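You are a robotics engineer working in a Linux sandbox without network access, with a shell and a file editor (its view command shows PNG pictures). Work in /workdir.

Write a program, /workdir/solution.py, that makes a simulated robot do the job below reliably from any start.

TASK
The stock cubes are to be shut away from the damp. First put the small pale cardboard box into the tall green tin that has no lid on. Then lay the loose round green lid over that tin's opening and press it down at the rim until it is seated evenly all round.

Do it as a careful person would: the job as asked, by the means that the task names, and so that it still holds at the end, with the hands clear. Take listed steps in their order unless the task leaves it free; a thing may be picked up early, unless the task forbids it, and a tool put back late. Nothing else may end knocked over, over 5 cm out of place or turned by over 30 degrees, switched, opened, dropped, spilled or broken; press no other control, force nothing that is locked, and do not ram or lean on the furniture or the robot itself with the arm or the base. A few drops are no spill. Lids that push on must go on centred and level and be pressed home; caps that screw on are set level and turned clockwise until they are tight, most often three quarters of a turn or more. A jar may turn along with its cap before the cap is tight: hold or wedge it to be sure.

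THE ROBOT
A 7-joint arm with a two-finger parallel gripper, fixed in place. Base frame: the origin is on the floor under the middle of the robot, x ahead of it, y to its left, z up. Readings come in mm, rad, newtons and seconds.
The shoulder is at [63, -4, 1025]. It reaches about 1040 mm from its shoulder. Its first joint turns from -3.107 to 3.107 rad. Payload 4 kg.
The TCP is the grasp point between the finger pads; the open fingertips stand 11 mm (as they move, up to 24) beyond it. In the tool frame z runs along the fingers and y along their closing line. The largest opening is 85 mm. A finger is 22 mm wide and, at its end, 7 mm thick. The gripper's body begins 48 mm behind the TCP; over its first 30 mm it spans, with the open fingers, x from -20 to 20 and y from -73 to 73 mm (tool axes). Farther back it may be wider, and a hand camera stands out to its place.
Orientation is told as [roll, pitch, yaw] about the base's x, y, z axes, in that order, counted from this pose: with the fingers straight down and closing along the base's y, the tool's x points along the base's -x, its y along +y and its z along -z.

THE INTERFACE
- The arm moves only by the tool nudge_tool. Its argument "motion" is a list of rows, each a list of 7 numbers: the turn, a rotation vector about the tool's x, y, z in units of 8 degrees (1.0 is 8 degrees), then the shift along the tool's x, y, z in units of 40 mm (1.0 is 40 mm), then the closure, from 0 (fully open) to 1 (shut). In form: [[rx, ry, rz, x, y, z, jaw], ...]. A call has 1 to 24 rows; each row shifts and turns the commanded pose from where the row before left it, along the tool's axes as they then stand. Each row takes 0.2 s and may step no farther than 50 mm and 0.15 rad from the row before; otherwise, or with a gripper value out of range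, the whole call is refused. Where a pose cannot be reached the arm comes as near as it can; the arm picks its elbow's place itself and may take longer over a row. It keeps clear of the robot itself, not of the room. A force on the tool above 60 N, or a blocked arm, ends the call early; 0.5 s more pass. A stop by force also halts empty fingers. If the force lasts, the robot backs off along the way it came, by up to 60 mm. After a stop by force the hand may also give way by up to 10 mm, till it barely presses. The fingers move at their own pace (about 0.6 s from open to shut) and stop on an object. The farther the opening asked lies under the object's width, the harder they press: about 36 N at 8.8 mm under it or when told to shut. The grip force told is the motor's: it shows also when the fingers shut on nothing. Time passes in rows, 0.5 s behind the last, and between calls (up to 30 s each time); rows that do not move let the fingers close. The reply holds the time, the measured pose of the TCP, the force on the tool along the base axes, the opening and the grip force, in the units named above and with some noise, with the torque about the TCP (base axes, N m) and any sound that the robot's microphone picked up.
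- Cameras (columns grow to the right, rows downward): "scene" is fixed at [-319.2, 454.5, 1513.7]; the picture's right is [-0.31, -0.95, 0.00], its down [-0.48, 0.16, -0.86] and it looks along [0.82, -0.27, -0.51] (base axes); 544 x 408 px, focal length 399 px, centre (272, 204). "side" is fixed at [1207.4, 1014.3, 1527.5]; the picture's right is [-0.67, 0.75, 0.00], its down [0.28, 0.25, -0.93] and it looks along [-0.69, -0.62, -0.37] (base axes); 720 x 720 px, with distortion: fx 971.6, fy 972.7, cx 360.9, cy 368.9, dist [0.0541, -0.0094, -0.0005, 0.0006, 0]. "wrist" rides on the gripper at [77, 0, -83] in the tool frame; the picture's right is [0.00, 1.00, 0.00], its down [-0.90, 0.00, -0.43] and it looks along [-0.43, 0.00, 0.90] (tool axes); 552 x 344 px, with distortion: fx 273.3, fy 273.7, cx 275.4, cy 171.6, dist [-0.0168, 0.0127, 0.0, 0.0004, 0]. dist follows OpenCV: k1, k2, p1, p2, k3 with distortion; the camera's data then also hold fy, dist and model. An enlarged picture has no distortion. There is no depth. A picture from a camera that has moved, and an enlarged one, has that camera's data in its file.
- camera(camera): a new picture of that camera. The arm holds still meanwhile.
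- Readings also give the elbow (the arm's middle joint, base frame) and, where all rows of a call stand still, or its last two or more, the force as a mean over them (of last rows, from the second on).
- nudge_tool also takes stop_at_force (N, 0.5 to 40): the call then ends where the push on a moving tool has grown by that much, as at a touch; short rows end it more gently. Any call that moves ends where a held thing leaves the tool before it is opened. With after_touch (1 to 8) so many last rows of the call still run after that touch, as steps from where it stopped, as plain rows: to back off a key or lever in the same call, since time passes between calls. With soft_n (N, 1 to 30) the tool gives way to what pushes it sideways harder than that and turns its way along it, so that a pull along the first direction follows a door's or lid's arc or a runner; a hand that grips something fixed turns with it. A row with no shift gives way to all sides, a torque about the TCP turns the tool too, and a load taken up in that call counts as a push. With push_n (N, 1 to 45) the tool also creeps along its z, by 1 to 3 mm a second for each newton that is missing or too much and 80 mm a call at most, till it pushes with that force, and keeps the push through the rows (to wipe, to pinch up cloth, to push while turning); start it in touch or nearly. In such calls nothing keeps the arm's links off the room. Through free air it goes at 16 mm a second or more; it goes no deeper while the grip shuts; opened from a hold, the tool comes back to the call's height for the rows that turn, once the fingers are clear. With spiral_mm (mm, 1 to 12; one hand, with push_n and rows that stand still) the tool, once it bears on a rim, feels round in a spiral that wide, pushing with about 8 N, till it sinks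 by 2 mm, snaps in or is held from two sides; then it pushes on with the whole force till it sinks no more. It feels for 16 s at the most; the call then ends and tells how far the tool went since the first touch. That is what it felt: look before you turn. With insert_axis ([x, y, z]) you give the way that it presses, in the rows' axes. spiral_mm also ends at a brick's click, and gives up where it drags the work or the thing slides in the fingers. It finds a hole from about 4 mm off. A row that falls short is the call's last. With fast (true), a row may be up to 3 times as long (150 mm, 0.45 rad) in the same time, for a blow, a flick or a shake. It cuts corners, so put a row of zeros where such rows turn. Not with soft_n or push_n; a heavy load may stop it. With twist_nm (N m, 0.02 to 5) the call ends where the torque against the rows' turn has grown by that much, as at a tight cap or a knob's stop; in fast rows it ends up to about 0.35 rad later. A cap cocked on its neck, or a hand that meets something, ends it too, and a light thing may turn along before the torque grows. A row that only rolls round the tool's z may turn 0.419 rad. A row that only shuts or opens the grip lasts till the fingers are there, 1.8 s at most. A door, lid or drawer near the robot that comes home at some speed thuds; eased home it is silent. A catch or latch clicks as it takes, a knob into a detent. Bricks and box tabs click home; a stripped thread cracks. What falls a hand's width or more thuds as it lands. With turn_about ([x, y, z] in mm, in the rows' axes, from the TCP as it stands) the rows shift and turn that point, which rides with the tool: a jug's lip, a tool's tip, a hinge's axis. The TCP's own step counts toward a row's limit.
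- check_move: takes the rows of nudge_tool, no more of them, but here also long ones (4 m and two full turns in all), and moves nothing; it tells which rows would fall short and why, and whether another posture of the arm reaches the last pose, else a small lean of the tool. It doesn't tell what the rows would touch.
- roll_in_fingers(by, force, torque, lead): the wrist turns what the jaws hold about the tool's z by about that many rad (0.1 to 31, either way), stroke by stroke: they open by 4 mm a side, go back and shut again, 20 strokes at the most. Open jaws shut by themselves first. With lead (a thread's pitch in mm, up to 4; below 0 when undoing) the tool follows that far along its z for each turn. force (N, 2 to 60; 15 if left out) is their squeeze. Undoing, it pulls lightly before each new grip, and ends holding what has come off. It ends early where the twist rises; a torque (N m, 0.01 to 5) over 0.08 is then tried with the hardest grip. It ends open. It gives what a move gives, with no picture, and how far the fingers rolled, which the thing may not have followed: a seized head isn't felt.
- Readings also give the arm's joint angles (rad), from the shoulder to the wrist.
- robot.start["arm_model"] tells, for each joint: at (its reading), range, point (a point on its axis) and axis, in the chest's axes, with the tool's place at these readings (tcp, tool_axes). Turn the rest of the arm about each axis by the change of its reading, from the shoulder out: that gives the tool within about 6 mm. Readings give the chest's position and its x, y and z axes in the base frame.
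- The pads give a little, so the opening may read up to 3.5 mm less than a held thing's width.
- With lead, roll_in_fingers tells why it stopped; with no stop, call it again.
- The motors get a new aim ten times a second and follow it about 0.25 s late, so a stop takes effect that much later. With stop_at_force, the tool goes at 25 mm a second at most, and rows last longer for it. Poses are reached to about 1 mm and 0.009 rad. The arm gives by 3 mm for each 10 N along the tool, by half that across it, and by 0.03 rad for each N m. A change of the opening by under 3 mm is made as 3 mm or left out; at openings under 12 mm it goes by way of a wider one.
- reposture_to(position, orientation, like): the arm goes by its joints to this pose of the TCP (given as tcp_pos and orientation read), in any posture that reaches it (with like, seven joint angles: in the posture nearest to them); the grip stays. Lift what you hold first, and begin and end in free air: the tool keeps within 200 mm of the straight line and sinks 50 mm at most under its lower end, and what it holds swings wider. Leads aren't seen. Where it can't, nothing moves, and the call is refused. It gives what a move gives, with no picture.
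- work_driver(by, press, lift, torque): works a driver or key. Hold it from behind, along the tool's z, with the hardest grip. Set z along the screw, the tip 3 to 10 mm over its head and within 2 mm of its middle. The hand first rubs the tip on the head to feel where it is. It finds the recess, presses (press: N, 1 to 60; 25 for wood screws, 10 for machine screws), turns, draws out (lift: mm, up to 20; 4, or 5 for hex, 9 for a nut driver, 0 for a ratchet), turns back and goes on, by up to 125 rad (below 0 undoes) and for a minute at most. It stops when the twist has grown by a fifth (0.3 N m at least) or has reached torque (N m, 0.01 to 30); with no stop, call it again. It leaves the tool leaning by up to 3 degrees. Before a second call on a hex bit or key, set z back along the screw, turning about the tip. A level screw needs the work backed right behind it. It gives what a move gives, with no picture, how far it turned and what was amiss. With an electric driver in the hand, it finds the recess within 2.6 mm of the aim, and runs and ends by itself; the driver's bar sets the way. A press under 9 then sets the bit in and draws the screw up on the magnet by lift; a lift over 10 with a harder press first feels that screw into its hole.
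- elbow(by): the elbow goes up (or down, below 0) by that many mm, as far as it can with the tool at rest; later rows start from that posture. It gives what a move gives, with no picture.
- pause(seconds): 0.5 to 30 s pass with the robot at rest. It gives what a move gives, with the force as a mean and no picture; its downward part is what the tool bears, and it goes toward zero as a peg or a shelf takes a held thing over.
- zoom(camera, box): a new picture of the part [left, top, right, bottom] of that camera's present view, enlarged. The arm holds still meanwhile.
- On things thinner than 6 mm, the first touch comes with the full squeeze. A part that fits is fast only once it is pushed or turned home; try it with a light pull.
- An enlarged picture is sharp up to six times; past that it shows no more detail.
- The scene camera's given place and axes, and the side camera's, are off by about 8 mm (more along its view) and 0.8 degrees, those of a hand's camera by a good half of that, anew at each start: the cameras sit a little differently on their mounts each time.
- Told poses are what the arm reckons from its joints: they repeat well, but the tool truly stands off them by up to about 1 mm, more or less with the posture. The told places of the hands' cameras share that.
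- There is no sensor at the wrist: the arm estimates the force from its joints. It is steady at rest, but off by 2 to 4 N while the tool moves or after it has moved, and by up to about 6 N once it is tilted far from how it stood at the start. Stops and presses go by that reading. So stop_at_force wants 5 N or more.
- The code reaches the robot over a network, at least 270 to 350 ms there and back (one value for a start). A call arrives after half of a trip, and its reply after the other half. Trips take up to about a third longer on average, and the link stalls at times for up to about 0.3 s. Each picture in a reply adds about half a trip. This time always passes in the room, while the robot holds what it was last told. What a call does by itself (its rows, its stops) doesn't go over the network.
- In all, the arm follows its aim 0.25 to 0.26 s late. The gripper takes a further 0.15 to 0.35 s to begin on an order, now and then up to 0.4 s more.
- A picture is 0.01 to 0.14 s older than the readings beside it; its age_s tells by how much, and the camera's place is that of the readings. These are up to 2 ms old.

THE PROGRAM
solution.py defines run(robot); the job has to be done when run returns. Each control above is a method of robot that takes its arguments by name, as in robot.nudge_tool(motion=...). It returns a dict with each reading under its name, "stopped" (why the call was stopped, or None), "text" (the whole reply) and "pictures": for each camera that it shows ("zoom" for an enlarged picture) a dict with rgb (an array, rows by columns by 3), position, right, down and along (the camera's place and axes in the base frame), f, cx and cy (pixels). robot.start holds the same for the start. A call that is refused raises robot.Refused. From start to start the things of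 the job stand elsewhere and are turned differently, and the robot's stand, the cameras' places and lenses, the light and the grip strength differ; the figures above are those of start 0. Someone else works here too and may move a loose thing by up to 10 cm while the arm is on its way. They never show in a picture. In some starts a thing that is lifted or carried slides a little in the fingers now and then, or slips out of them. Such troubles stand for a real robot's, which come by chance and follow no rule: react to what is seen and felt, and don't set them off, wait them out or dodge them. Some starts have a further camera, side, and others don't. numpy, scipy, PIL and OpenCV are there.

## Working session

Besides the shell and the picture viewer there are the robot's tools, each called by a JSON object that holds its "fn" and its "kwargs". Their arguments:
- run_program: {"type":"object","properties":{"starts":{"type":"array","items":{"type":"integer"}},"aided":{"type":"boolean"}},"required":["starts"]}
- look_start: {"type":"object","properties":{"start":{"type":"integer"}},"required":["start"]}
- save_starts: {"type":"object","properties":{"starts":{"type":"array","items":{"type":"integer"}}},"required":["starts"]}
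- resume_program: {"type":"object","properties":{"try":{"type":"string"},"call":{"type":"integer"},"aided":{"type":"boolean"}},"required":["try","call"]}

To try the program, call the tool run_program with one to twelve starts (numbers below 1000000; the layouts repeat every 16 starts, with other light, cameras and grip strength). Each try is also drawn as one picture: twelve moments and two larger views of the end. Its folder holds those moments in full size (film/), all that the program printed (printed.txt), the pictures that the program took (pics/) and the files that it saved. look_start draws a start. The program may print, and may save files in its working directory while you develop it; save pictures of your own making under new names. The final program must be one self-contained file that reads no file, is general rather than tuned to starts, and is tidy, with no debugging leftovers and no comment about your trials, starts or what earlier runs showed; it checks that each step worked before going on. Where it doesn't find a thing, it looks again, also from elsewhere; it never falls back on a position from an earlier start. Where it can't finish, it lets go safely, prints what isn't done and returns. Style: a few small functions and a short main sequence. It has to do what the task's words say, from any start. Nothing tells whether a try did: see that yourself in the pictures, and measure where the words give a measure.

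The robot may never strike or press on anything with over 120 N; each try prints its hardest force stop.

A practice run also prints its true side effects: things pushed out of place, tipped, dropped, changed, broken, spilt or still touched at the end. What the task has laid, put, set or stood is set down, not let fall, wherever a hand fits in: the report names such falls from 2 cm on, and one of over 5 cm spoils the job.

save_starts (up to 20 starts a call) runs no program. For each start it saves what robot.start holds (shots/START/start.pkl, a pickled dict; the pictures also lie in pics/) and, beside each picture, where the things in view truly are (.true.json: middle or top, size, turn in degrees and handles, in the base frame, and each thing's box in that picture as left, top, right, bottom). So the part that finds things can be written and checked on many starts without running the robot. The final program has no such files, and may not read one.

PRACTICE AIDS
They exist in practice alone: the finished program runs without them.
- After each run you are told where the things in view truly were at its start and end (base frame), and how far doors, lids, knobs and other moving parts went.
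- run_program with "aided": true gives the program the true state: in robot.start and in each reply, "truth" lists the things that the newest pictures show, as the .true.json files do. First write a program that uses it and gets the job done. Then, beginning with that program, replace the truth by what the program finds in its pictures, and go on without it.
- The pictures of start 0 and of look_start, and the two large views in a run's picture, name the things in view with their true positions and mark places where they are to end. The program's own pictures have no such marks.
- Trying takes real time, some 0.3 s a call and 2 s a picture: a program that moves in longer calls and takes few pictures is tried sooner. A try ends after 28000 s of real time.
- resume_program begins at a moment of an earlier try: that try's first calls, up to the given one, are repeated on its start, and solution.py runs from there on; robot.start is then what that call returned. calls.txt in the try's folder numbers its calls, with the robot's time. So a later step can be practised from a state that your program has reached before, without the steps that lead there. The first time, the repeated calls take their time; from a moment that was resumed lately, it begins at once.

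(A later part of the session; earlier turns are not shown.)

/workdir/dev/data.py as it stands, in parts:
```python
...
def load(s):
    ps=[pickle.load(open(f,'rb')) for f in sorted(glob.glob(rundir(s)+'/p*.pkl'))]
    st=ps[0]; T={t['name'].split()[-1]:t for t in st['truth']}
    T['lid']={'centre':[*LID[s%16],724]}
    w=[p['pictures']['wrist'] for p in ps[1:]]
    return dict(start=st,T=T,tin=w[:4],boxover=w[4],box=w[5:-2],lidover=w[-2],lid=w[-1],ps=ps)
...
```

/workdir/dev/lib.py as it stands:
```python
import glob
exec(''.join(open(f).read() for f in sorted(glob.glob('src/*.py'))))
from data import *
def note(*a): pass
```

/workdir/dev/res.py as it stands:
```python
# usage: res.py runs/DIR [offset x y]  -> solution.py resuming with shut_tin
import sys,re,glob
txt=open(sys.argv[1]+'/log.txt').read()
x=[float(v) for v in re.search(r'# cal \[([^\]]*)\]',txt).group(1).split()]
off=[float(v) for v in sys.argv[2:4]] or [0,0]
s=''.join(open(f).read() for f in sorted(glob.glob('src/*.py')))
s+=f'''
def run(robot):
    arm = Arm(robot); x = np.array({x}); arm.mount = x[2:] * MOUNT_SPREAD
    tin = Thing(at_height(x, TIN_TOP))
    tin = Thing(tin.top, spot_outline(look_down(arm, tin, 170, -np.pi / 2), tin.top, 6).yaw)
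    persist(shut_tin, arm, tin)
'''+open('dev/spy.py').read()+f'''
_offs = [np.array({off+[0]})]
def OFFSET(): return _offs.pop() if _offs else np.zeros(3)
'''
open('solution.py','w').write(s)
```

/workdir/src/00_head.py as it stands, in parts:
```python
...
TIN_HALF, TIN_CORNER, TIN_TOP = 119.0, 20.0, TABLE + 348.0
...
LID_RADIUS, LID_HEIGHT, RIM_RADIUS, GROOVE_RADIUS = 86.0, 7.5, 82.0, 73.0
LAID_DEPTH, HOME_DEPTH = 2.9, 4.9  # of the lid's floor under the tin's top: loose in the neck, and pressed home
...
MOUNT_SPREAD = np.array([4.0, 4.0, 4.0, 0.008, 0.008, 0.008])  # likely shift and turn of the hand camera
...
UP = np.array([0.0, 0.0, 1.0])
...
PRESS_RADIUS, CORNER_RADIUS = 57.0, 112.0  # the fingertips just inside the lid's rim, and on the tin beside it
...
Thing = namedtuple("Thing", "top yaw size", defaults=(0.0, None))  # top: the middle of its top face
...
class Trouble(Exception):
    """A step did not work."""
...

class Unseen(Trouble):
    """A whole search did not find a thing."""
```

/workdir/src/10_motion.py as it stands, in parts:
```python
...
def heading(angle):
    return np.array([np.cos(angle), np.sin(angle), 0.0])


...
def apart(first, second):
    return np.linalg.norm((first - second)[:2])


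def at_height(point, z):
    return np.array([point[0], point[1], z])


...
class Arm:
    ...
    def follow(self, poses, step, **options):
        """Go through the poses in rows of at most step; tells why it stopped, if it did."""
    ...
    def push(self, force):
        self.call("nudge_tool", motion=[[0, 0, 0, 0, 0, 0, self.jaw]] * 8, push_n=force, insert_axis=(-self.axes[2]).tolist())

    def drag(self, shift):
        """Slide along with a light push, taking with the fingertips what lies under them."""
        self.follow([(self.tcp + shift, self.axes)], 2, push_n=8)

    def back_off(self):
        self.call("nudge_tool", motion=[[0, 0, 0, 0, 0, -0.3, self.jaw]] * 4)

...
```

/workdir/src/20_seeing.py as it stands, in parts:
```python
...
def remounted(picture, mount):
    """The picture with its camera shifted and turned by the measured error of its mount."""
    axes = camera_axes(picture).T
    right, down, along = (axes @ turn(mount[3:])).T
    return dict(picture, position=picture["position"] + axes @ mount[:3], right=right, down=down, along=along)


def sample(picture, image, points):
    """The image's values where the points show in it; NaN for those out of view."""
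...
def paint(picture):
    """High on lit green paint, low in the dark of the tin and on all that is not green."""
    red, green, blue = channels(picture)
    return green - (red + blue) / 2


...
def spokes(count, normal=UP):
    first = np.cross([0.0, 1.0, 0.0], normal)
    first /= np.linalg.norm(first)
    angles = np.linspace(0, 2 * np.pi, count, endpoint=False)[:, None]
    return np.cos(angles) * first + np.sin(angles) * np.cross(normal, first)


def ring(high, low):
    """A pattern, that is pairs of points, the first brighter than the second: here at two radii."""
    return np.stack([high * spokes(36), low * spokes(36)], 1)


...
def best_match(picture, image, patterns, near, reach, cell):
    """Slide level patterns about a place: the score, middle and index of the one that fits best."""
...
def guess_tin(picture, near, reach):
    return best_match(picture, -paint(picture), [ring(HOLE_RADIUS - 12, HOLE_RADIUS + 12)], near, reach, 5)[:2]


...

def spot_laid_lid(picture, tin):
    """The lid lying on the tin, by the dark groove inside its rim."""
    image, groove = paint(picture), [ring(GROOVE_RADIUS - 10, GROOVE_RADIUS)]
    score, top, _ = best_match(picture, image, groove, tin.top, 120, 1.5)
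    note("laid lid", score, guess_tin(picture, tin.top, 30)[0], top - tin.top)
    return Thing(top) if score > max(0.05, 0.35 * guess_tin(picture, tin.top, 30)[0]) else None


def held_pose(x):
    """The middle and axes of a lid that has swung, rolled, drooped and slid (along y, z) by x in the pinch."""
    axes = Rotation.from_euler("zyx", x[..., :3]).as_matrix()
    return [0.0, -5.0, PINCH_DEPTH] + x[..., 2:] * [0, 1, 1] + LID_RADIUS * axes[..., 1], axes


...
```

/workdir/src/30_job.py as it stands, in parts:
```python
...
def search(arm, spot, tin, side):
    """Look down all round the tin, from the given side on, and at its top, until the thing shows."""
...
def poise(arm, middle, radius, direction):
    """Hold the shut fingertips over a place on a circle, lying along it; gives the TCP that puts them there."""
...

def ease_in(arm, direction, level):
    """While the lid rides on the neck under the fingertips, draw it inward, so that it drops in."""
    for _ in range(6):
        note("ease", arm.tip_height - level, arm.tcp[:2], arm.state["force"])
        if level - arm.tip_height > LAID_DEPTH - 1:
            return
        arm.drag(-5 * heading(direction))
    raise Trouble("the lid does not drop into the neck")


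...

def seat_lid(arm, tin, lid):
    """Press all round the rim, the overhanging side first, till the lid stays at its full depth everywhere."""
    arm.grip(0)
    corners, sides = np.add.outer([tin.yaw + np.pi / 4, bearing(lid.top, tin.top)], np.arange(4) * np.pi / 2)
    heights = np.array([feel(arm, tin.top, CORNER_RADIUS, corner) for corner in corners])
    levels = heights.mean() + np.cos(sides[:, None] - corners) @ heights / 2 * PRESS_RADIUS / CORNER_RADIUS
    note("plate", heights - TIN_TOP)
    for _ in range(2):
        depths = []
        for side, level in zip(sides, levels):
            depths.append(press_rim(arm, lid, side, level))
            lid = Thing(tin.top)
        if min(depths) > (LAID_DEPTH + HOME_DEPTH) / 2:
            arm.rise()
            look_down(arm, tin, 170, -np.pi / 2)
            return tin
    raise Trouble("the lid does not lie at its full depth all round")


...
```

```bash
cd /workdir && python dev/rep.py 062; grep "# ease" runs/062*/log.txt
```

```text
47: on 0.05/0.15(88,10) OUTLINE 0.14 [-78. -4. 0.] on 0.1/0.1(6,9) plate -0.4 -0.5 -0.4 -0.5 e0.8 e1.0 e0.2 e-0.0 e-0.5 e-0.3 | TROUBLE the lid does not drop into the neck OUTLINE 0.15 [-76. -6. 0.] on 0.1/0.11(-2,4) plate -0.5 -0.7 -0.6 -0.5 e0.8 e-0.5 {snap@87} e-3.1 F4 0.8>-3.1 e-3.0 F7 -3.0>-2.9 e-2.8 F7 -2.8>-2.8 e-3.0 F5 -3.0>-2.9 e-3.0 F4 -3.0>-3.0 e-2.9 F9 -2.9>-2.8 e-2.8 F7 -2.8>-2.8 e-3.0 F6 -3.0>-2.9 | TROUBLE the lid does not lie at its full depth all round OUTLINE 0.14 [-76. -6. 0.] on 0.1/0.11(3,-3) plate -0.5 -0.4 -0.5 -0.7 e-2.8 F5 -2.8>-3.0 e-2.9 F6 -2.9>-2.8 e-2.9 F5 -2.9>-2.9 e-2.9 F7 -2.9>-2.8 e-2.9 F7 -2.9>-2.8 e-2.6 F5 -2.6>-2.7 e-2.9 F7 -2.9>-2.9 e-3.0 F9 -3.0>-2.8 | TROUBLE the lid does not lie at its full depth all round OUTLINE 0.15 [-76. -6. 0.] on 0.11/0.12(3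,-2) T[391 332 1068] plate -0.7 -0.3 -0.4 -0.7 e-3.0 F5 -3.0>-2.9 e-2.8 F7 -2.8>-2.8 e-3.0 F6 -3.0>-3.0 e-3.1 F8 -3.1>-3.2 e-2.9 F6 -2.9>-2.9 e-2.8 F7 -2.8>-2.8 e-2.8 F7 -2.8>-2.8 e-2.9 F9 -2.9>-2.9 | TROUBLE the lid does not lie at its full depth all round OUTLINE 0.15 [-76. -4. 0.] on 0.11/0.12(3,-4) T[391 333 1068] plate -0.6 -0.3 -0.4 -0.5 e-2.8 F6 -2.8>-2.8 e-2.9 F6 -2.9>-3.0 e-2.9 F7 -2.9>-2.9 e-2.9 F8 -2.9>-2.9 e-2.9 F6 -2.9>-2.9 e-2.9 F6 -2.9>-2.9 e-3.0 F6 -3.0>-3.0 e-3.1 F9 -3.1>-3.1 | TROUBLE the lid does not lie at its full depth all round OUTLINE 0.16 [-76. -4. 0.] on 0.12/0.13(3,-3) T[391 333 1068] plate -0.7 -0.4 -0.6 -0.6 e-2.9 F5 -2.9>-2.9 e-2.8 F7 -2.8>-2.9 e-3.0 F6 -3.0>-3.0 e-2.8 F8 -2.8>-2.7 e-2.8 F6 -2.8>-2.7 e-2.8 F6 -2.8>-2.8 e-3.0 F6 -3.0>-3.0 e-2.7 F9 -2.7>-2.7 | TROUBLE the lid does not lie at its full depth all round OUTLINE 0.15 [-76. -4. 0.] on 0.12/0.13(3,-3) T[392 334 1068] plate -0.7 -0.4 -0.4 -0.2 e-3.1 F5 -3.1>-3.1 e-3.1 F7 -3.1>-3.1 e-3.0 F5 -3.0>-3.0 e-3.0 F8 -3.0>-2.8 e-3.1 F5 -3.1>-3.1 e-2.9 F6 -2.9>-3.0 e-2.9 F6 -2.9>-2.9 e-2.9 F7 -2.9>-2.9 | TROUBLE the lid does not lie at its full depth all round OUTLINE 0.17 [-70. -4. 0.] on 0.11/0.12(-3,-2) T[392 334 1068] plate -0.5 -0.4 -0.3 -0.6 e-2.9 F9 -2.9>-3.0 e-3.0 F8 -3.0>-3.0 e-2.9 F7 -2.9>-3.1 e-3.0 F6 -3.0>-3.0 e-2.9 F9 -2.9>-2.9 e-3.1 F8 -3.1>-3.1 e-2.8 F5 -2.8>-2.8 e-2.9 F5 -2.9>-2.9 | TROUBLE the lid does not lie at its full depth all round OUTLINE 0.15 [-76. -4. 0.] on 0.11/0.11(4,-2) T[392 334 1068] plate -0.8 -0.6 -0.6 -0.5 e-3.0 F6 -3.0>-3.0 e-2.9 F6 -2.9>-2.8 e-2.6 F7 -2.6>-2.6 e-3.0 F8 -3.0>-2.8 e-2.9 F6 -2.9>-2.9 e-2.8 F8 -2.8>-2.7 e-2.8 F7 -2.8>-2.8 e-2.9 F8 -2.9>-2.9 | TROUBLE the lid does not lie at its full depth all round OUTLINE 0.14 [-74. -4. 0.] on 0.1/0.11(3,-2) plate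 -0.5 -0.5 -0.8 -0.7 e-2.9 F6 -2.9>-2.9 e-2.7 F5 -2.7>-3.1 e-2.8 F6 -2.8>-2.8 e-2.6 F10 -2.6>-2.5 e-2.7 F8 -2.7>-2.7 e-2.8 F7 -2.8>-2.8 e-3.0 F7 -3.0>-2.9 e-2.7 F7 -2.7>-2.7 | TROUBLE the lid does not lie at its full depth all round END [393 335 1068] 0
   # ease 0.81 [425.8 393.8] [-1.3, -1.5, 10.6]
   # ease 1.0 [423.9 391. ] [1.4, 1.5, 6.9]
   # ease 0.19 [420.7 386.5] [1.2, 2.5, 6.5]
   # ease -0.04 [418.  382.5] [1.4, 3.1, 7.3]
   # ease -0.54 [415.6 378.2] [1.1, 2.8, 6.5]
   # ease -0.34 [412.4 373.8] [1.0, 2.8, 6.0]
   # ease 0.79 [370.4 394.8] [-2.9, -0.7, 9.9]
   # ease -0.49 [371.8 391.5] [-2.7, 2.0, 5.6]
   # ease -3.11 [373.2 387.1] [-2.6, 3.5, 5.7]
   # ease -2.98 [336.5 317.6] [-1.3, -1.5, 7.5]
   # ease -2.82 [408.4 281.5] [-2.2, -0.9, 6.4]
   # ease -3.02 [444.2 354.4] [-1.9, -0.4, 6.9]
   # ease -3.02 [372.1 390.4] [-1.9, 0.9, 7.3]
   # ease -2.93 [336.5 317.4] [-2.7, -1.7, 7.9]
   # ease -2.78 [407.5 281.6] [-1.7, -1.6, 5.6]
   # ease -3.01 [444.6 354. ] [-1.9, -0.3, 5.9]
   # ease -2.75 [433.3 292.5] [-1.7, 0.0, 7.9]
   # ease -2.89 [430.8 376.7] [-1.8, -2.2, 5.6]
   # ease -2.9 [350.3 376.3] [-1.8, 0.3, 4.4]
   # ease -2.85 [350.5 295.8] [-1.0, 0.0, 6.9]
   # ease -2.91 [430.6 295.4] [-2.5, -2.4, 8.5]
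   # ease -2.64 [431.1 376.7] [-0.6, -0.1, 4.9]
   # ease -2.85 [350.7 376.2] [-2.3, -1.6, 4.7]
   # ease -2.95 [350.9 295.5] [-1.4, -2.3, 7.3]
   # ease -3.0 [443.4 308.6] [-2.0, -0.1, 8.2]
   # ease -2.8 [415.9 386.5] [-3.2, -2.1, 7.9]
   # ease -2.98 [339.4 361.7] [-1.6, -1.3, 6.9]
   # ease -3.15 [364.7 284.5] [-1.1, -1.5, 6.6]
   # ease -2.88 [441.8 310.8] [-2.6, -0.4, 5.4]
   # ease -2.77 [415.5 386.9] [-3.4, -0.2, 4.9]
   # ease -2.79 [339.1 361.3] [-2.2, -2.5, 5.1]
   # ease -2.91 [364.7 285.3] [-3.1, -2.1, 7.2]
   # ease -2.82 [424.8 285.1] [-1.5, -1.3, 5.7]
   # ease -2.93 [437.8 369.1] [-1.1, 0.0, 5.6]
   # ease -2.86 [358.8 385.7] [-2.2, -1.9, 6.6]
   # ease -2.93 [343.7 306.1] [-0.6, -2.3, 6.1]
   # ease -2.92 [422.3 290.6] [-2.0, -0.2, 5.3]
   # ease -2.94 [437.4 369.6] [-1.3, -0.4, 4.6]
   # ease -2.96 [359.7 385.1] [-2.1, -0.9, 6.5]
   # ease -3.11 [343.4 306.7] [-2.4, -2.2, 6.0]
   # ease -2.9 [433.  294.3] [-1.6, -0.6, 4.5]
   # ease -2.75 [431. 378.] [-0.8, -2.8, 5.5]
   # ease -2.98 [349.9 378.1] [-1.6, -0.5, 6.2]
   # ease -2.83 [350.8 297. ] [-1.9, -1.6, 7.7]
   # ease -2.79 [431.2 297.6] [-2.3, 0.2, 8.4]
   # ease -2.78 [431.4 378.3] [-0.7, -0.1, 5.5]
   # ease -2.97 [350.6 378.7] [-1.7, -0.4, 6.7]
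   # ease -2.68 [350.8 297.6] [-3.1, -1.6, 6.8]
   # ease -3.08 [433.8 295. ] [-2.1, 0.6, 6.3]
   # ease -3.07 [431.7 377.2] [-2.1, -0.5, 6.3]
   # ease -3.04 [350.5 377.8] [-0.9, -1.2, 6.9]
   # ease -2.97 [349.5 296.4] [-1.8, -0.6, 8.0]
   # ease -3.11 [431.2 296.7] [-0.5, -1.3, 6.3]
   # ease -2.86 [431.  377.6] [-0.7, -0.7, 5.6]
   # ease -2.88 [350.4 377.8] [-2.2, -0.6, 6.6]
   # ease -2.87 [350.6 297.6] [-0.2, -1.3, 6.3]
   # ease -2.9 [342.8 310.7] [-3.2, -0.1, 5.4]
   # ease -3.01 [422.1 286.9] [-3.1, -1.2, 7.1]
   # ease -2.89 [447.3 363. ] [-2.9, -0.5, 4.7]
   # ease -2.98 [371.2 389.1] [-2.7, -1.0, 5.3]
   # ease -2.93 [345.6 312.7] [-2.7, -1.5, 8.2]
   # ease -3.12 [421.6 286.8] [-2.1, -2.4, 5.3]
   # ease -2.82 [447.9 363. ] [-1.0, -0.5, 5.5]
   # ease -2.87 [370.8 389.1] [0.0, -0.7, 3.6]
   # ease -2.99 [448.8 317.8] [-2.1, -0.4, 5.7]
   # ease -2.94 [408. 392.] [0.3, 0.0, 3.6]
   # ease -2.62 [336.2 355.9] [-1.2, -1.7, 6.6]
   # ease -2.97 [372.4 284.5] [-2.1, -2.7, 7.4]
   # ease -2.87 [444.4 320. ] [-1.9, -1.2, 6.6]
   # ease -2.81 [408.6 392.9] [-3.3, -2.0, 3.9]
   # ease -2.81 [336.9 356.2] [-1.9, -0.2, 5.7]
   # ease -2.89 [372.5 284.5] [-3.1, 0.2, 7.1]
   # ease -2.88 [447.  311.2] [-0.6, -2.6, 5.7]
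   # ease -2.67 [417.8 388.7] [-2.0, -0.8, 6.9]
   # ease -2.79 [340.7 363.2] [-1.7, 0.0, 4.8]
   # ease -2.63 [367.6 286.1] [-2.4, 0.2, 7.0]
   # ease -2.67 [442.8 312.1] [-1.7, -3.0, 4.3]
   # ease -2.82 [417.6 388.2] [-1.8, -2.0, 5.3]
   # ease -3.0 [340.9 362.9] [-2.1, -1.9, 7.7]
   # ease -2.71 [367.  286.7] [-1.1, -0.4, 6.9]
```

```bash
cd /workdir && grep -n -A12 "^84 " runs/062*/log.txt | cut -c1-260 | sed 's/run\/persist\///'; grep -B8 -A3 "# dragged" runs/061_start44/log.txt | cut -c1-220; grep -l "snap" runs/*/log.txt | wc -l
```

```text
100:84 440.2 persist/shut_tin/seat_lid/press_rim/poise/move nudge {'motion': 1} [371.1, 393.7, 1104.6] [0.003, -0.003, -2.819] F [-2.2, 0.7, 1.6] gap 0.0 25.8 J [0.9, 0.5, -0.0, 1.1, 0.0, 1.6, -0.6]  
101-85 443.0 persist/shut_tin/seat_lid/press_rim nudge {'motion': 10} [370.4, 394.8, 1092.3] [-0.002, 0.002, -2.819] F [-2.9, -0.7, 9.9] gap 0.0 21.8 J [0.9, 0.5, -0.0, 1.1, 0.0, 1.6, -0.6]  
102-   # ease 0.79 [370.4 394.8] [-2.9, -0.7, 9.9]
103-86 444.4 persist/shut_tin/seat_lid/press_rim/ease_in/drag nudge {'motion': 3, 'push_n': 8} [371.8, 391.5, 1091.0] [-0.002, 0.0, -2.819] F [-2.7, 2.0, 5.6] gap 0.0 21.8 J [0.9, 0.5, -0.0, 1.1, 0.0, 1.6, -0.6]  
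104-   # ease -0.49 [371.8 391.5] [-2.7, 2.0, 5.6]
105-87 445.8 persist/shut_tin/seat_lid/press_rim/ease_in/drag nudge {'motion': 3, 'push_n': 8} [373.2, 387.1, 1088.4] [-0.004, 0.0, -2.817] F [-2.6, 3.5, 5.7] gap 0.0 21.7 J [0.9, 0.5, -0.0, 1.1, 0.0, 1.6, -0.6]  ['heard: snap']
106-   # ease -3.11 [373.2 387.1] [-2.6, 3.5, 5.7]
107-88 448.2 persist/shut_tin/seat_lid/press_rim/push nudge {'motion': 8, 'push_n': 20, 'insert_axis': [-0.0, 0.003999989333341867, 0.9999920000106666]} [373.1, 386.9, 1088.1] [-0.009, 0.007, -2.817] F [-3.5, 2.3, 19.8] gap 0.0 22.2 J [0.9, 0.4, -0.0, 1.1, 0.0
108-89 450.6 persist/shut_tin/seat_lid/press_rim/push nudge {'motion': 8, 'push_n': 45, 'insert_axis': [-0.006999942833473392, 0.008999658004369174, 0.999935001365655]} [373.0, 386.6, 1087.9] [-0.017, 0.016, -2.817] F [-4.6, -0.2, 43.9] gap 0.0 22.4 J [0.9, 0.
109-   # force [-4.6, -0.2, 43.9]
110-90 453.0 persist/shut_tin/seat_lid/press_rim/push nudge {'motion': 8, 'push_n': 5, 'insert_axis': [-0.015999317342071415, 0.016997005329726582, 0.9997275247058115]} [373.3, 387.0, 1088.4] [-0.004, 0.002, -2.817] F [-2.2, 3.2, 5.3] gap 0.0 21.8 J [0.9, 0.5,
111-91 454.7 persist/shut_tin/seat_lid/press_rim/back_off nudge {'motion': 4} [374.0, 385.3, 1134.3] [-0.002, 0.0, -2.819] F [-2.8, 0.0, 0.4] gap 0.0 25.8 J [0.9, 0.5, -0.0, 1.0, 0.0, 1.7, -0.6]  
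112-   # pressed 0.79 -3.13
143 288.3 persist/shut_tin/seat_lid/feel/push nudge {'motion': 8, 'push_n': 6, 'insert_axis': [-0.002999995500002031, 0.07891749734159026, 0.9968766366207704]} [543.3, 387.0, 1092.0] [-0.081, 0.002, 2.327] F [0.7, -0.2, 
   # plate [-0.23 -0.11 -0.09 -0.51]
144 289.5 persist/shut_tin/seat_lid/press_rim/poise/move nudge {'motion': 1} [543.6, 386.8, 1109.4] [-0.073, 0.001, 2.325] F [-0.3, -0.7, 1.2] gap 0.0 22.1 J [0.7, 0.8, 0.3, 0.5, -0.2, 1.8, -1.4]  
145 290.6 persist/shut_tin/seat_lid/press_rim/poise/move nudge {'motion': 1} [543.1, 387.5, 1113.8] [-0.084, 0.004, 2.327] F [0.1, -0.6, 0.7] gap 0.0 22.9 J [0.7, 0.8, 0.3, 0.5, -0.2, 1.8, -1.4]  
146 294.5 persist/shut_tin/seat_lid/press_rim/poise/move nudge {'motion': 15} [425.1, 352.7, 1114.7] [-0.002, 0.0, -2.386] F [0.5, 0.4, -1.3] gap 0.0 22.9 J [0.7, 0.5, -0.0, 1.0, 0.0, 1.7, -0.0]  
147 295.5 persist/shut_tin/seat_lid/press_rim/poise/move nudge {'motion': 1} [424.0, 353.8, 1104.9] [-0.002, -0.001, -2.396] F [0.9, -0.2, 0.8] gap 0.0 22.1 J [0.7, 0.5, -0.0, 1.0, 0.0, 1.6, -0.0]  
148 298.4 persist/shut_tin/seat_lid/press_rim nudge {'motion': 10} [424.5, 352.8, 1091.2] [-0.002, 0.006, -2.396] F [0.2, -0.7, 9.1] gap 0.0 18.7 J [0.7, 0.5, -0.0, 1.1, 0.0, 1.6, -0.0]  
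149 299.6 persist/shut_tin/seat_lid/press_rim/drag nudge {'motion': 2, 'push_n': 8} [427.1, 349.6, 1088.9] [-0.003, 0.002, -2.396] F [-0.5, -0.4, 5.5] gap 0.0 17.9 J [0.7, 0.5, -0.0, 1.1, 0.0, 1.6, -0.0]  
   # dragged -2.87
150 302.0 persist/shut_tin/seat_lid/press_rim/push nudge {'motion': 8, 'push_n': 20, 'insert_axis': [-0.0019999986666669337, 0.0029999895000130247, 0.9999935000130415]} [427.0, 349.5, 1087.4] [-0.002, 0.009, -2.396] F [-
151 304.5 persist/shut_tin/seat_lid/press_rim/push nudge {'motion': 8, 'push_n': 45, 'insert_axis': [-0.008999878500492074, 0.001999917667267681, 0.9999575003550403]} [426.8, 349.5, 1086.5] [-0.002, 0.021, -2.396] F [-2.
   # force [-2.9, -3.8, 45.1]
44
```

```bash
cd /workdir && for f in $(grep -l "snap" runs/0[0-5]*/log.txt); do echo $f; grep -B3 "heard.*snap" $f | grep -v "^   #" | sed -E "s/'insert_axis'[^]]*\]//; s/J \[[^]]*\]//; s/^([0-9]+) [0-9.]+ [a-z_\/]*\/([a-z_]+\/[a-z_]+) /\1 \2 /; s/gap.*[0-9]  //" | cut -c1-150 | tail -3; done 2>&1 | head -120
```

```text
runs/031_start28/log.txt
125 265.0 press_lid nudge {'motion': 8, 'push_n': 30} [507.7, 350.0, 1088.0] [0.021, 0.0, -0.909] F [-3.7, -2.4, 30.9]  
126 267.4 press_lid nudge {'motion': 8, 'push_n': 42} [507.5, 349.9, 1087.9] [0.03, 0.0, -0.909] F [-3.6, -2.8, 41.7]  
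127 268.8 press_lid/back_off nudge {'motion': 3} [508.0, 350.6, 1093.8] [-0.003, 0.0, -0.909] F [0.0, 0.2, -0.6]  
runs/032_start17/log.txt
119 247.1 press_lid nudge {'motion': 8, 'push_n': 30} [511.6, 338.1, 1085.6] [0.025, 0.0, -0.911] F [-1.0, -1.8, 29.2]  
120 249.5 press_lid nudge {'motion': 8, 'push_n': 42} [511.3, 337.8, 1085.6] [0.035, 0.0, -0.911] F [-2.3, -3.2, 42.1]  
121 250.9 press_lid/back_off nudge {'motion': 3} [511.9, 338.5, 1091.2] [0.001, -0.002, -0.911] F [1.1, -0.9, -1.7]  
runs/032_start18/log.txt
133 275.1 press_lid nudge {'motion': 8, 'push_n': 30} [513.1, 382.9, 1088.0] [0.028, -0.004, -0.801] F [-3.6, -2.1, 30.1]  
134 277.6 press_lid nudge {'motion': 8, 'push_n': 42} [513.1, 382.7, 1087.8] [0.04, -0.003, -0.801] F [-4.6, -3.2, 42.4]  
135 279.1 press_lid/back_off nudge {'motion': 3} [513.7, 383.2, 1091.8] [0.004, -0.002, -0.801] F [-0.3, 0.0, -1.2]  
runs/032_start23/log.txt
128 255.7 press_lid nudge {'motion': 8, 'push_n': 30} [423.8, 358.9, 1087.0] [0.016, 0.0, -0.684] F [2.0, -3.4, 30.2]  
129 258.2 press_lid nudge {'motion': 8, 'push_n': 42} [423.7, 358.8, 1086.6] [0.023, -0.005, -0.684] F [1.0, -4.8, 42.0]  
130 259.7 press_lid/back_off nudge {'motion': 3} [423.3, 358.4, 1097.4] [0.0, 0.005, -0.684] F [2.5, -0.2, 1.2]  ['heard: snap']
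runs/032_start26/log.txt
123 247.3 press_lid nudge {'motion': 8, 'push_n': 30} [492.4, 277.2, 1088.2] [0.021, -0.002, -0.929] F [-1.2, -1.4, 29.5]  
124 249.8 press_lid nudge {'motion': 8, 'push_n': 42} [492.4, 277.2, 1088.1] [0.029, -0.002, -0.928] F [-3.1, -2.9, 41.3]  
125 251.2 press_lid/back_off nudge {'motion': 3} [492.7, 277.5, 1096.2] [0.002, 0.0, -0.928] F [0.7, 0.6, -0.9]  
runs/032_start27/log.txt
117 248.2 press_lid nudge {'motion': 8, 'push_n': 30} [653.1, 270.8, 1087.1] [0.197, -0.012, -1.078] F [-4.9, -5.8, 28.8]  
118 250.7 press_lid nudge {'motion': 8, 'push_n': 42} [654.1, 271.1, 1087.3] [0.206, -0.011, -1.077] F [-8.9, -7.5, 40.7]  
119 252.2 press_lid/back_off nudge {'motion': 3} [649.9, 272.7, 1088.4] [0.171, -0.012, -1.077] F [0.3, -0.4, 2.5]  
runs/032_start30/log.txt
131 282.0 press_lid nudge {'motion': 8, 'push_n': 30} [464.2, 384.5, 1088.7] [0.021, -0.007, -0.799] F [-1.0, -2.1, 30.8]  
132 284.6 press_lid nudge {'motion': 8, 'push_n': 42} [463.9, 384.4, 1088.7] [0.03, -0.005, -0.799] F [-2.2, -3.7, 41.7]  
133 286.2 press_lid/back_off nudge {'motion': 3} [464.4, 384.6, 1094.0] [-0.005, -0.007, -0.799] F [-0.7, 0.4, -0.9]  
runs/033_start16/log.txt
2 146.3 feel/touch nudge {'motion': 19, 'stop_at_force': 6} [480.2, 329.9, 1092.5] [0.004, -0.002, -0.909] F [0.1, -1.6, 1.5] stopped in row 15: the f
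3 163.8  nudge {'motion': 4, 'push_n': 20, 'spiral_mm': 5} [483.3, 335.0, 1090.3] [0.003, 0.019, -0.901] F [-3.3, -1.3, 8.7]  
4 165.2 back_off nudge {'motion': 3} [485.3, 333.2, 1121.5] [0.002, 0.019, -0.902] F [0.4, -1.5, 1.2]  ['heard: snap']
runs/034_start23/log.txt
3 148.6 feel/touch nudge {'motion': 19, 'stop_at_force': 6} [364.4, 372.1, 1090.6] [-0.007, 0.0, -0.686] F [2.3, 1.5, 2.7] stopped in row 15: the forc
4 166.1  nudge {'motion': 4, 'push_n': 20, 'spiral_mm': 5} [371.0, 367.5, 1089.0] [0.005, 0.003, -0.683] F [0.0, 6.6, 9.5]  
5 167.6 back_off nudge {'motion': 3} [370.6, 364.4, 1120.2] [-0.007, 0.0, -0.683] F [1.7, 1.2, -0.1]  ['heard: snap']
runs/035_start18/log.txt
11 187.2 push nudge {'motion': 8, 'push_n': 8} [497.5, 425.2, 1082.6] [-0.002, 0.007, -2.368] F [-1.5, 0.4, 6.7]  
12 189.7 push nudge {'motion': 8, 'push_n': 20} [497.5, 425.2, 1081.0] [-0.003, 0.021, -2.368] F [-1.6, -0.4, 19.5]  
13 192.1 push nudge {'motion': 8, 'push_n': 40} [497.7, 424.8, 1080.2] [-0.002, 0.044, -2.368] F [-1.5, -1.2, 39.7]  ['heard: snap']
runs/036_start27/log.txt
14 164.3 push nudge {'motion': 8, 'push_n': 8} [650.2, 322.6, 1084.5] [0.002, 0.195, -2.635] F [-1.3, -1.4, 6.8]  
15 166.7 push nudge {'motion': 8, 'push_n': 20} [651.2, 324.4, 1082.0] [-0.002, 0.209, -2.637] F [-3.7, -0.2, 18.8]  
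16 169.2 push nudge {'motion': 8, 'push_n': 40} [652.7, 325.5, 1081.6] [0.0, 0.229, -2.635] F [-9.8, -3.0, 38.4]  ['heard: snap']
runs/038_start18/log.txt
30 press/push nudge {'motion': 8, 'push_n': 20} [453.1, 321.4, 1086.8] [0.01, 0.003, -0.883] F [-2.5, -3.1, 19.8]  
31 press/push nudge {'motion': 8, 'push_n': 38} [452.7, 321.3, 1085.9] [0.025, -0.004, -0.883] F [-4.8, -3.8, 37.7]  
32 press/back_off nudge {'motion': 4} [452.7, 321.1, 1109.0] [-0.002, 0.0, -0.883] F [-3.5, -0.4, 0.5]  ['heard: snap']
runs/041_start18/log.txt
31 feel/move nudge {'motion': 1} [452.5, 381.7, 1105.5] [0.0, 0.0, -0.799] F [-1.0, -0.3, -0.2]  
32 feel/touch nudge {'motion': 18, 'stop_at_force': 6} [452.0, 381.9, 1088.3] [0.0, 0.0, -0.799] F [0.0, 0.8, 0.8] stopped in row 17: the force on the
33 work_in/push nudge {'motion': 8, 'push_n': 20, 'spiral_mm': 5} [449.6, 388.4, 1088.4] [0.009, -0.002, -0.796] F [-2.9, 0.2, 2.2] stopped in row 8: 
runs/042_start23/log.txt
41 work_in/push nudge {'motion': 8, 'push_n': 20, 'spiral_mm': 5} [362.5, 377.4, 1088.8] [0.0, 0.002, -0.675] F [-3.8, -2.7, 8.0]  
42 press_home/push nudge {'motion': 8, 'push_n': 20} [362.6, 377.3, 1088.3] [0.009, 0.001, -0.677] F [-4.3, -4.5, 19.7]  
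43 press_home/push nudge {'motion': 8, 'push_n': 38} [362.1, 377.1, 1087.4] [0.017, 0.0, -0.677] F [-5.6, -7.3, 37.8]  ['heard: snap']
runs/043_start16/log.txt
33 work_in/push nudge {'motion': 8, 'push_n': 20, 'spiral_mm': 5} [480.8, 322.0, 1090.5] [0.01, 0.007, -0.899] F [1.9, 3.5, 8.9]  
34 press_home/push nudge {'motion': 8, 'push_n': 20} [480.1, 321.7, 1089.8] [0.019, 0.007, -0.899] F [1.3, 3.3, 20.0]  
35 press_home/push nudge {'motion': 8, 'push_n': 38} [480.0, 321.9, 1088.7] [0.035, 0.005, -0.899] F [-1.6, 0.5, 38.8]  ['heard: snap']
runs/044_start27/log.txt
25 press_home/push nudge {'motion': 8, 'push_n': 20} [613.4, 343.2, 1088.6] [0.187, -0.002, -1.012] F [-2.8, -3.3, 19.2]  
26 press_home/push nudge {'motion': 8, 'push_n': 38} [614.6, 342.7, 1088.1] [0.203, 0.002, -1.012] F [-7.1, -7.5, 36.4]  
27 190.5 seat_lid/press_home nudge {'motion': 4} [608.7, 342.5, 1101.5] [0.167, 0.0, -1.011] F [-0.5, 0.1, -0.3]  ['heard: snap']
runs/045_start18/log.txt
32 press_rim/push nudge {'motion': 8, 'push_n': 20} [453.3, 321.1, 1086.5] [-0.005, 0.011, -3.135] F [-3.0, -0.9, 21.1]  
33 press_rim/push nudge {'motion': 8, 'push_n': 38} [453.3, 320.7, 1086.0] [-0.012, 0.018, -3.135] F [-5.1, -2.8, 37.8]  
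34 press_rim/back_off nudge {'motion': 4} [453.1, 320.0, 1109.1] [0.002, 0.003, -3.134] F [-1.0, -0.4, -2.2]  ['heard: snap']
runs/046_start23/log.txt
53 press_rim/push nudge {'motion': 8, 'push_n': 20} [306.2, 383.6, 1091.4] [0.0, 0.007, -1.764] F [-3.0, -1.3, 19.9]  
54 press_rim/push nudge {'motion': 8, 'push_n': 38} [307.2, 383.7, 1086.6] [0.007, 0.016, -1.765] F [-0.3, -2.7, 37.0]  
55 press_rim/back_off nudge {'motion': 4} [308.0, 383.3, 1113.1] [-0.003, 0.004, -1.764] F [1.3, -0.6, 0.1]  ['heard: snap']
runs/047_start16/log.txt
27 press_rim/push nudge {'motion': 8, 'push_n': 20} [497.1, 380.0, 1088.7] [-0.01, 0.002, 2.773] F [-0.2, -1.7, 14.5]  
28 press_rim/push nudge {'motion': 8, 'push_n': 38} [496.8, 379.7, 1088.4] [-0.028, 0.009, 2.773] F [-2.1, -2.0, 37.7]  
29 press_rim/back_off nudge {'motion': 4} [496.5, 379.6, 1109.2] [-0.001, -0.002, 2.773] F [1.3, -0.5, 1.0]  ['heard: snap']
runs/048_start26/log.txt
23 feel/move nudge {'motion': 15} [429.1, 335.5, 1114.1] [0.0, -0.001, 3.119] F [-0.4, -0.2, -2.0]  
24 feel/move nudge {'motion': 1} [428.7, 335.0, 1105.9] [0.002, 0.004, 3.126] F [1.4, 1.0, 0.6]  
25 feel/touch nudge {'motion': 18, 'stop_at_force': 6} [429.2, 335.3, 1088.8] [0.002, 0.002, 3.126] F [1.8, 0.4, 1.3] stopped in row 18: the force on 
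runs/049_start27/log.txt
38 press_rim/push nudge {'motion': 8, 'push_n': 20, } [610.3, 344.2, 1089.7] [-0.142, 0.124, 2.869] F [-1.2, 0.4, 19.7]  
39 press_rim/push nudge {'motion': 8, 'push_n': 38, } [609.6, 344.0, 1089.0] [-0.157, 0.133, 2.868] F [-2.8, -0.7, 38.3]  
40 press_rim/back_off nudge {'motion': 4} [603.6, 339.9, 1101.9] [-0.124, 0.115, 2.871] F [0.6, 0.2, -1.0]  ['heard: snap']
runs/050_start26/log.txt
48 press_rim/push nudge {'motion': 8, 'push_n': 20, } [431.3, 339.1, 1086.8] [-0.009, 0.007, -3.128] F [-1.3, -0.9, 18.7]  
49 press_rim/push nudge {'motion': 8, 'push_n': 38, } [431.3, 338.9, 1086.5] [-0.018, 0.012, -3.127] F [-3.1, -2.6, 37.2]  
50 press_rim/back_off nudge {'motion': 4} [431.0, 338.5, 1110.0] [0.0, 0.003, -3.128] F [1.5, 0.6, -0.5]  ['heard: snap']
runs/051_start32/log.txt
151 press_rim/push nudge {'motion': 8, 'push_n': 20, } [509.3, 382.3, 1089.2] [-0.017, 0.007, 2.709] F [0.6, -2.9, 20.1]  
152 press_rim/push nudge {'motion': 8, 'push_n': 38, } [509.3, 382.0, 1088.7] [-0.033, 0.011, 2.709] F [-0.4, -3.1, 38.1]  
153 press_rim/back_off nudge {'motion': 4} [509.5, 382.2, 1106.5] [0.0, 0.0, 2.709] F [1.4, -1.9, -0.7]  ['heard: snap']
runs/051_start33/log.txt
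180 seat_lid/press_rim nudge {'motion': 11} [485.5, 253.4, 1087.5] [0.005, 0.005, -2.665] F [-0.6, -2.4, 5.5]  
181 press_rim/push nudge {'motion': 8, 'push_n': 20, } [485.3, 253.5, 1086.0] [0.005, 0.014, -2.666] F [-2.1, -2.6, 20.2]  
182 press_rim/push nudge {'motion': 8, 'push_n': 38, } [485.0, 253.0, 1085.6] [0.004, 0.021, -2.665] F [-3.3, -3.0, 38.0]  ['heard: snap']
runs/051_start34/log.txt
117 poise/move nudge {'motion': 1} [448.5, 320.9, 1106.2] [-0.007, 0.004, 3.091] F [-0.7, 1.6, 0.5]  
118 seat_lid/press_rim nudge {'motion': 11} [449.1, 321.5, 1088.6] [-0.009, 0.005, 3.091] F [0.8, 0.7, 3.9]  
119 press_rim/push nudge {'motion': 8, 'push_n': 20, } [449.1, 321.7, 1086.9] [-0.012, 0.007, 3.091] F [-1.8, -0.8, 20.1]  ['heard: snap']
runs/051_start36/log.txt
97 press_rim/push nudge {'motion': 8, 'push_n': 20, } [480.4, 292.9, 1086.7] [-0.005, 0.008, 3.131] F [-0.6, -1.3, 19.6]  
98 press_rim/push nudge {'motion': 8, 'push_n': 38, } [480.3, 292.8, 1086.4] [-0.014, 0.014, 3.131] F [-2.2, -2.2, 37.8]  
99 press_rim/back_off nudge {'motion': 4} [479.9, 292.7, 1109.4] [-0.002, 0.0, 3.131] F [0.8, -1.4, -1.6]  ['heard: snap']
runs/051_start37/log.txt
108 seat_lid/press_rim nudge {'motion': 11} [453.4, 221.0, 1088.3] [0.0, 0.011, 2.911] F [0.6, -0.6, 6.7]  
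109 press_rim/push nudge {'motion': 8, 'push_n': 20, } [453.4, 221.1, 1087.1] [-0.007, 0.012, 2.911] F [-1.6, -1.4, 20.9]  
110 press_rim/push nudge {'motion': 8, 'push_n': 38, } [453.1, 220.8, 1086.7] [-0.014, 0.016, 2.911] F [-3.8, -3.0, 38.8]  ['heard: snap']
runs/051_start38/log.txt
91 press_rim/push nudge {'motion': 8, 'push_n': 20, } [406.7, 386.0, 1087.2] [-0.01, 0.009, -2.81] F [0.6, -0.7, 20.2]  
92 press_rim/push nudge {'motion': 8, 'push_n': 38, } [406.7, 385.9, 1086.9] [-0.018, 0.015, -2.81] F [0.0, -1.6, 37.8]  
93 press_rim/back_off nudge {'motion': 4} [406.9, 385.8, 1110.0] [-0.003, -0.002, -2.81] F [0.8, -0.1, 0.0]  ['heard: snap']
runs/051_start39/log.txt
95 press_rim/push nudge {'motion': 8, 'push_n': 20, } [377.4, 432.6, 1086.9] [-0.01, 0.007, 2.953] F [-1.9, -3.0, 19.4]  
96 press_rim/push nudge {'motion': 8, 'push_n': 38, } [377.3, 432.4, 1086.5] [-0.023, 0.01, 2.953] F [-0.7, -5.0, 38.1]  
97 press_rim/back_off nudge {'motion': 4} [376.7, 431.7, 1107.8] [0.005, 0.004, 2.951] F [-0.5, -1.2, -3.0]  ['heard: snap']
runs/052_start36/log.txt
6 209.4 touch nudge {'motion': 17, 'stop_at_force': 6} [479.0, 292.6, 1088.4] [-0.014, 0.012, 3.131] F [-0.2, 0.0, 1.1] stopped in row 16: the force o
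7 211.8 push nudge {'motion': 8, 'push_n': 6, } [479.2, 292.6, 1088.1] [-0.016, 0.014, 3.129] F [-0.3, 0.2, 5.6]  
8 213.4 back_off nudge {'motion': 4} [478.6, 292.2, 1132.7] [-0.014, 0.012, 3.129] F [1.1, -0.4, -1.6]  ['heard: snap']
```

```bash
cd /workdir && cat > dev/ed.py <<'E'
def sub(f,a,b,n=1):
    s=open(f).read(); assert s.count(a)==n or (n==0 and a in s),(f,a,s.count(a)); open(f,'w').write(s.replace(a,b))
def between(f,a,b,new):
    s=open(f).read(); i=s.index(a); j=s.index(b,i) if b else len(s); open(f,'w').write(s[:i]+new+s[j:])
H,M,S,J=[f'src/{n}.py' for n in ('00_head','10_motion','20_seeing','30_job')]
E
cat > dev/t_laid2.py <<'E'
import sys; sys.path.insert(0,'dev')
from lib import *
import re
np.set_printoptions(suppress=True,linewidth=200,precision=2)
rows=[]
for d in sorted(sum((glob.glob(f'runs/{p}_start*') for p in sys.argv[1:]),[])):
    txt=open(d+'/log.txt').read(); m=re.search(r'# cal \[([^\]]*)\]',txt)
    if not m: continue
    x=np.array(m.group(1).split(),float); k=0
    for f in sorted(glob.glob(d+'/p*.pkl')):
        l=pickle.load(open(f,'rb')); w=l.get('where','')
        if 'lay_lid/look_down' not in w: continue
        k+=1
        if k>4: break
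        tr={t['name'].split()[-1]:t for t in l['truth']}
        p=remounted(l['pictures']['wrist'],x[2:]*MOUNT_SPREAD); top=at_height(tr['tin']['centre'],TIN_TOP)
        im=paint(p); level=np.nanmedian(sample(p,im,top+102*spokes(36)))
        score,t,_=best_match(p,im,[ring(GROOVE_RADIUS-10,GROOVE_RADIUS)],top,120,1.5)
        on='lid' in tr and tr['lid']['centre'][2]>1000
        inner=np.nanmedian(sample(p,im,t+45*spokes(36)))
        print(f[5:],'ON ' if on else 'off','score %.3f level %.2f ratio %.2f inner %.2f hole %.2f'%(score,level,score/level,inner/level,guess_tin(p,top,30)[0]/level),((t-tr['lid']['centre'])[:2],tr['lid']['tilt']) if on else '')
E
python dev/t_laid2.py 051 061 | cut -c1-140
```

```text
051_start32/p044.pkl off score 0.028 level 0.57 ratio 0.05 inner 0.83 hole 0.74 
051_start32/p062.pkl off score 0.031 level 0.66 ratio 0.05 inner 0.83 hole 0.74 
051_start32/p079.pkl off score 0.032 level 0.61 ratio 0.05 inner 0.83 hole 0.74 
051_start32/p095.pkl off score 0.033 level 0.63 ratio 0.05 inner 0.84 hole 0.75 
051_start33/p114.pkl off score 0.054 level 0.61 ratio 0.09 inner 0.96 hole 0.74 
051_start33/p138.pkl ON  score 0.131 level 0.58 ratio 0.23 inner 0.72 hole 0.27 (array([-1.5,  0. ]), 0)
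051_start34/p051.pkl off score 0.039 level 0.47 ratio 0.08 inner 0.99 hole 0.72 
051_start34/p075.pkl ON  score 0.132 level 0.50 ratio 0.27 inner 0.71 hole 0.32 (array([-0.5,  0. ]), 0)
051_start35/p039.pkl off score 0.057 level 0.61 ratio 0.09 inner 1.02 hole 0.68 
051_start35/p058.pkl off score 0.069 level 0.66 ratio 0.10 inner 1.01 hole 0.68 
051_start35/p071.pkl off score 0.055 level 0.60 ratio 0.09 inner 1.02 hole 0.68 
051_start35/p084.pkl off score 0.063 level 0.63 ratio 0.10 inner 1.01 hole 0.69 
051_start36/p045.pkl off score 0.041 level 0.68 ratio 0.06 inner 0.79 hole 0.71 
051_start36/p069.pkl ON  score 0.154 level 0.72 ratio 0.21 inner 0.75 hole 0.22 (array([-1.,  1.]), 1)
051_start37/p042.pkl off score 0.047 level 0.69 ratio 0.07 inner 0.88 hole 0.79 
051_start37/p067.pkl ON  score 0.152 level 0.70 ratio 0.22 inner 0.77 hole 0.25 (array([ 0. , -1.5]), 0)
051_start38/p040.pkl off score 0.049 level 0.73 ratio 0.07 inner 0.88 hole 0.70 
051_start38/p064.pkl ON  score 0.142 level 0.69 ratio 0.21 inner 0.75 hole 0.26 (array([1., 0.]), 0)
051_start39/p042.pkl off score 0.040 level 0.67 ratio 0.06 inner 0.83 hole 0.74 
051_start39/p066.pkl ON  score 0.168 level 0.70 ratio 0.24 inner 0.69 hole 0.31 (array([0. , 0.5]), 0)
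061_start40/p092.pkl off score 0.039 level 0.64 ratio 0.06 inner 0.97 hole 0.76 
061_start40/p110.pkl off score 0.036 level 0.60 ratio 0.06 inner 0.96 hole 0.75 
061_start40/p146.pkl off score 0.038 level 0.60 ratio 0.06 inner 0.95 hole 0.75 
061_start40/p180.pkl off score 0.039 level 0.60 ratio 0.06 inner 0.98 hole 0.76 
061_start41/p041.pkl off score 0.041 level 0.63 ratio 0.06 inner 0.83 hole 0.59 
061_start41/p064.pkl ON  score 0.159 level 0.68 ratio 0.23 inner 0.71 hole 0.22 (array([0.5, 2. ]), 1)
061_start42/p042.pkl off score 0.053 level 0.63 ratio 0.08 inner 0.88 hole 0.74 
061_start42/p066.pkl ON  score 0.140 level 0.59 ratio 0.24 inner 0.76 hole 0.27 (array([0. , 2.5]), 0)
061_start43/p042.pkl off score 0.035 level 0.61 ratio 0.06 inner 0.83 hole 0.72 
061_start43/p059.pkl off score 0.038 level 0.64 ratio 0.06 inner 0.85 hole 0.72 
061_start43/p082.pkl ON  score 0.130 level 0.62 ratio 0.21 inner 0.73 hole 0.27 (array([-1. , -0.5]), 1)
061_start44/p079.pkl off score 0.063 level 0.77 ratio 0.08 inner 0.86 hole 0.74 
061_start44/p097.pkl off score 0.060 level 0.75 ratio 0.08 inner 0.85 hole 0.76 
061_start44/p121.pkl ON  score 0.156 level 0.70 ratio 0.22 inner 0.72 hole 0.27 (array([2., 1.]), 1)
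061_start45/p041.pkl off score 0.037 level 0.61 ratio 0.06 inner 0.86 hole 0.81 
061_start45/p064.pkl ON  score 0.159 level 0.67 ratio 0.24 inner 0.76 hole 0.29 (array([0., 0.]), 0)
061_start46/p041.pkl off score 0.057 level 0.60 ratio 0.10 inner 0.94 hole 0.76 
061_start46/p064.pkl ON  score 0.135 level 0.54 ratio 0.25 inner 0.76 hole 0.25 (array([0., 0.]), 0)
061_start47/p039.pkl off score 0.033 level 0.57 ratio 0.06 inner 0.89 hole 0.70 
061_start47/p062.pkl ON  score 0.131 level 0.59 ratio 0.22 inner 0.71 hole 0.33 (array([0.5, 1. ]), 3)
061_start47/p074.pkl ON  score 0.124 level 0.56 ratio 0.22 inner 0.71 hole 0.34 (array([1., 2.]), 3)
061_start47/p127.pkl ON  score 0.052 level 0.61 ratio 0.08 inner 0.93 hole 0.23 (array([77., 10.]), 47)
```

```bash
cd /workdir && python - <<'E'
import sys; sys.path.insert(0,'dev')
from ed import *
sub(H,'''class Unseen(Trouble):
    """A whole search did not find a thing."""''','''class Exhausted(Trouble):
    """A step did not work, though it has tried all that it can."""''')
sub(J,'Unseen','Exhausted',0)
sub(J,'raise Trouble("the lid does not lie at its full','raise Exhausted("the lid does not lie at its full')
between(S,'def spot_laid_lid','def held_pose','''def spot_laid_lid(picture, tin):
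    """The lid lying on the tin, by the dark groove inside its rim."""
    image = paint(picture)
    score, top, _ = best_match(picture, image, [ring(GROOVE_RADIUS - 10, GROOVE_RADIUS)], tin.top, 120, 1.5)
    plate = np.nanmedian(sample(picture, image, tin.top + (LID_RADIUS + TIN_HALF) / 2 * spokes(36)))
    note("laid lid", score / plate, plate, top - tin.top)
    return Thing(top) if score > 0.15 * plate else None


''')
between(J,'def ease_in','def seat_lid','''def sunk(arm, level):
    """How deep the fingertips are under that level, where the lid has to bear them."""
    note("ease", arm.tip_height - level, arm.tcp[:2], arm.state["force"])
    if level - arm.tip_height > HOME_DEPTH + 2:
        raise Trouble("the lid gives way under the fingertips")
    return level - arm.tip_height


def press_rim(arm, middle, direction, level, overhang):
    """Press firmly just inside the rim, where the tin's top is at that level; gives the depth that stays."""
    tcp = poise(arm, at_height(middle, level), PRESS_RADIUS + overhang, direction)
    arm.follow([(tcp - (HOME_DEPTH + 3.5) * UP, arm.axes)], 2)
    first = arm.tip_height
    while sunk(arm, level) < LAID_DEPTH - 1:  # the lid rides on the neck here: draw it inward till it drops in
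        if overhang < -5:
            raise Trouble("the lid does not drop into the neck")
        arm.drag(-3 * heading(direction))
        overhang -= 3
    for force in (20, 45, 5):
        arm.push(force)
        note("force", arm.state["force"]) if force == 45 else None
    depth = sunk(arm, level)
    arm.back_off()
    note("pressed", first - level, -depth)
    return depth


''')
between(J,'''    for _ in range(2):
        depths = []''','        if min(depths)','''    for overhangs in ([apart(lid.top, tin.top), 0, 0, 0], [0, 0, 0, 0]):
        depths = [press_rim(arm, tin.top, *place) for place in zip(sides, levels, overhangs)]
''')
E
sed -i 's/out.append(.on %s\/%s(%.0f,%.0f).%(v\[2\],v\[3\],float(v\[4\]),float(v\[5\]))+(. T%s.%lid\[0\] if lid and float(v\[2\])>.1 else ..))/out.append("on %.2f(%.0f,%.0f)"%(float(v[2]),float(v[4]),float(v[5]))+(" T%s"%lid[0] if lid and float(v[2])>.15 else ""))/' dev/rep.py; grep -n "laid lid" dev/rep.py; python dev/res.py runs/061_start45 4 3
```

```text
17:        elif w.startswith('laid lid'): out.append("on %.2f(%.0f,%.0f)"%(float(v[2]),float(v[4]),float(v[5]))+(" T%s"%lid[0] if lid and float(v[2])>.15 else ""))
```

{"fn": "resume_program", "kwargs": {"try": "061_start45", "call": 41, "aided": true}}

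```text
start 45: the program ran to its end; ended at 279 s after 94 calls; force stops 0; side effects: none; picture: runs/063_start45/film.png
truly, at the start (base frame, mm): stock cube box middle [587.0, 24.0, 756.0], turned -62.0 degrees; stained cracker tin middle [507.0, 244.0, 894.0], turned -54.0 degrees
truly, at the end (base frame, mm): stock cube box middle [504.0, 246.0, 760.0], turned -37.0 degrees; stained cracker tin middle [507.0, 244.0, 894.0], turned -54.0 degrees; stained tin lid middle [507.0, 244.0, 1066.0], turned -161.0 degrees
truly, parts that move: dial turns from 0 (shut) to 355 (open) degrees: 0 at the start, 0 to 0 on the way, 0 at the end
```

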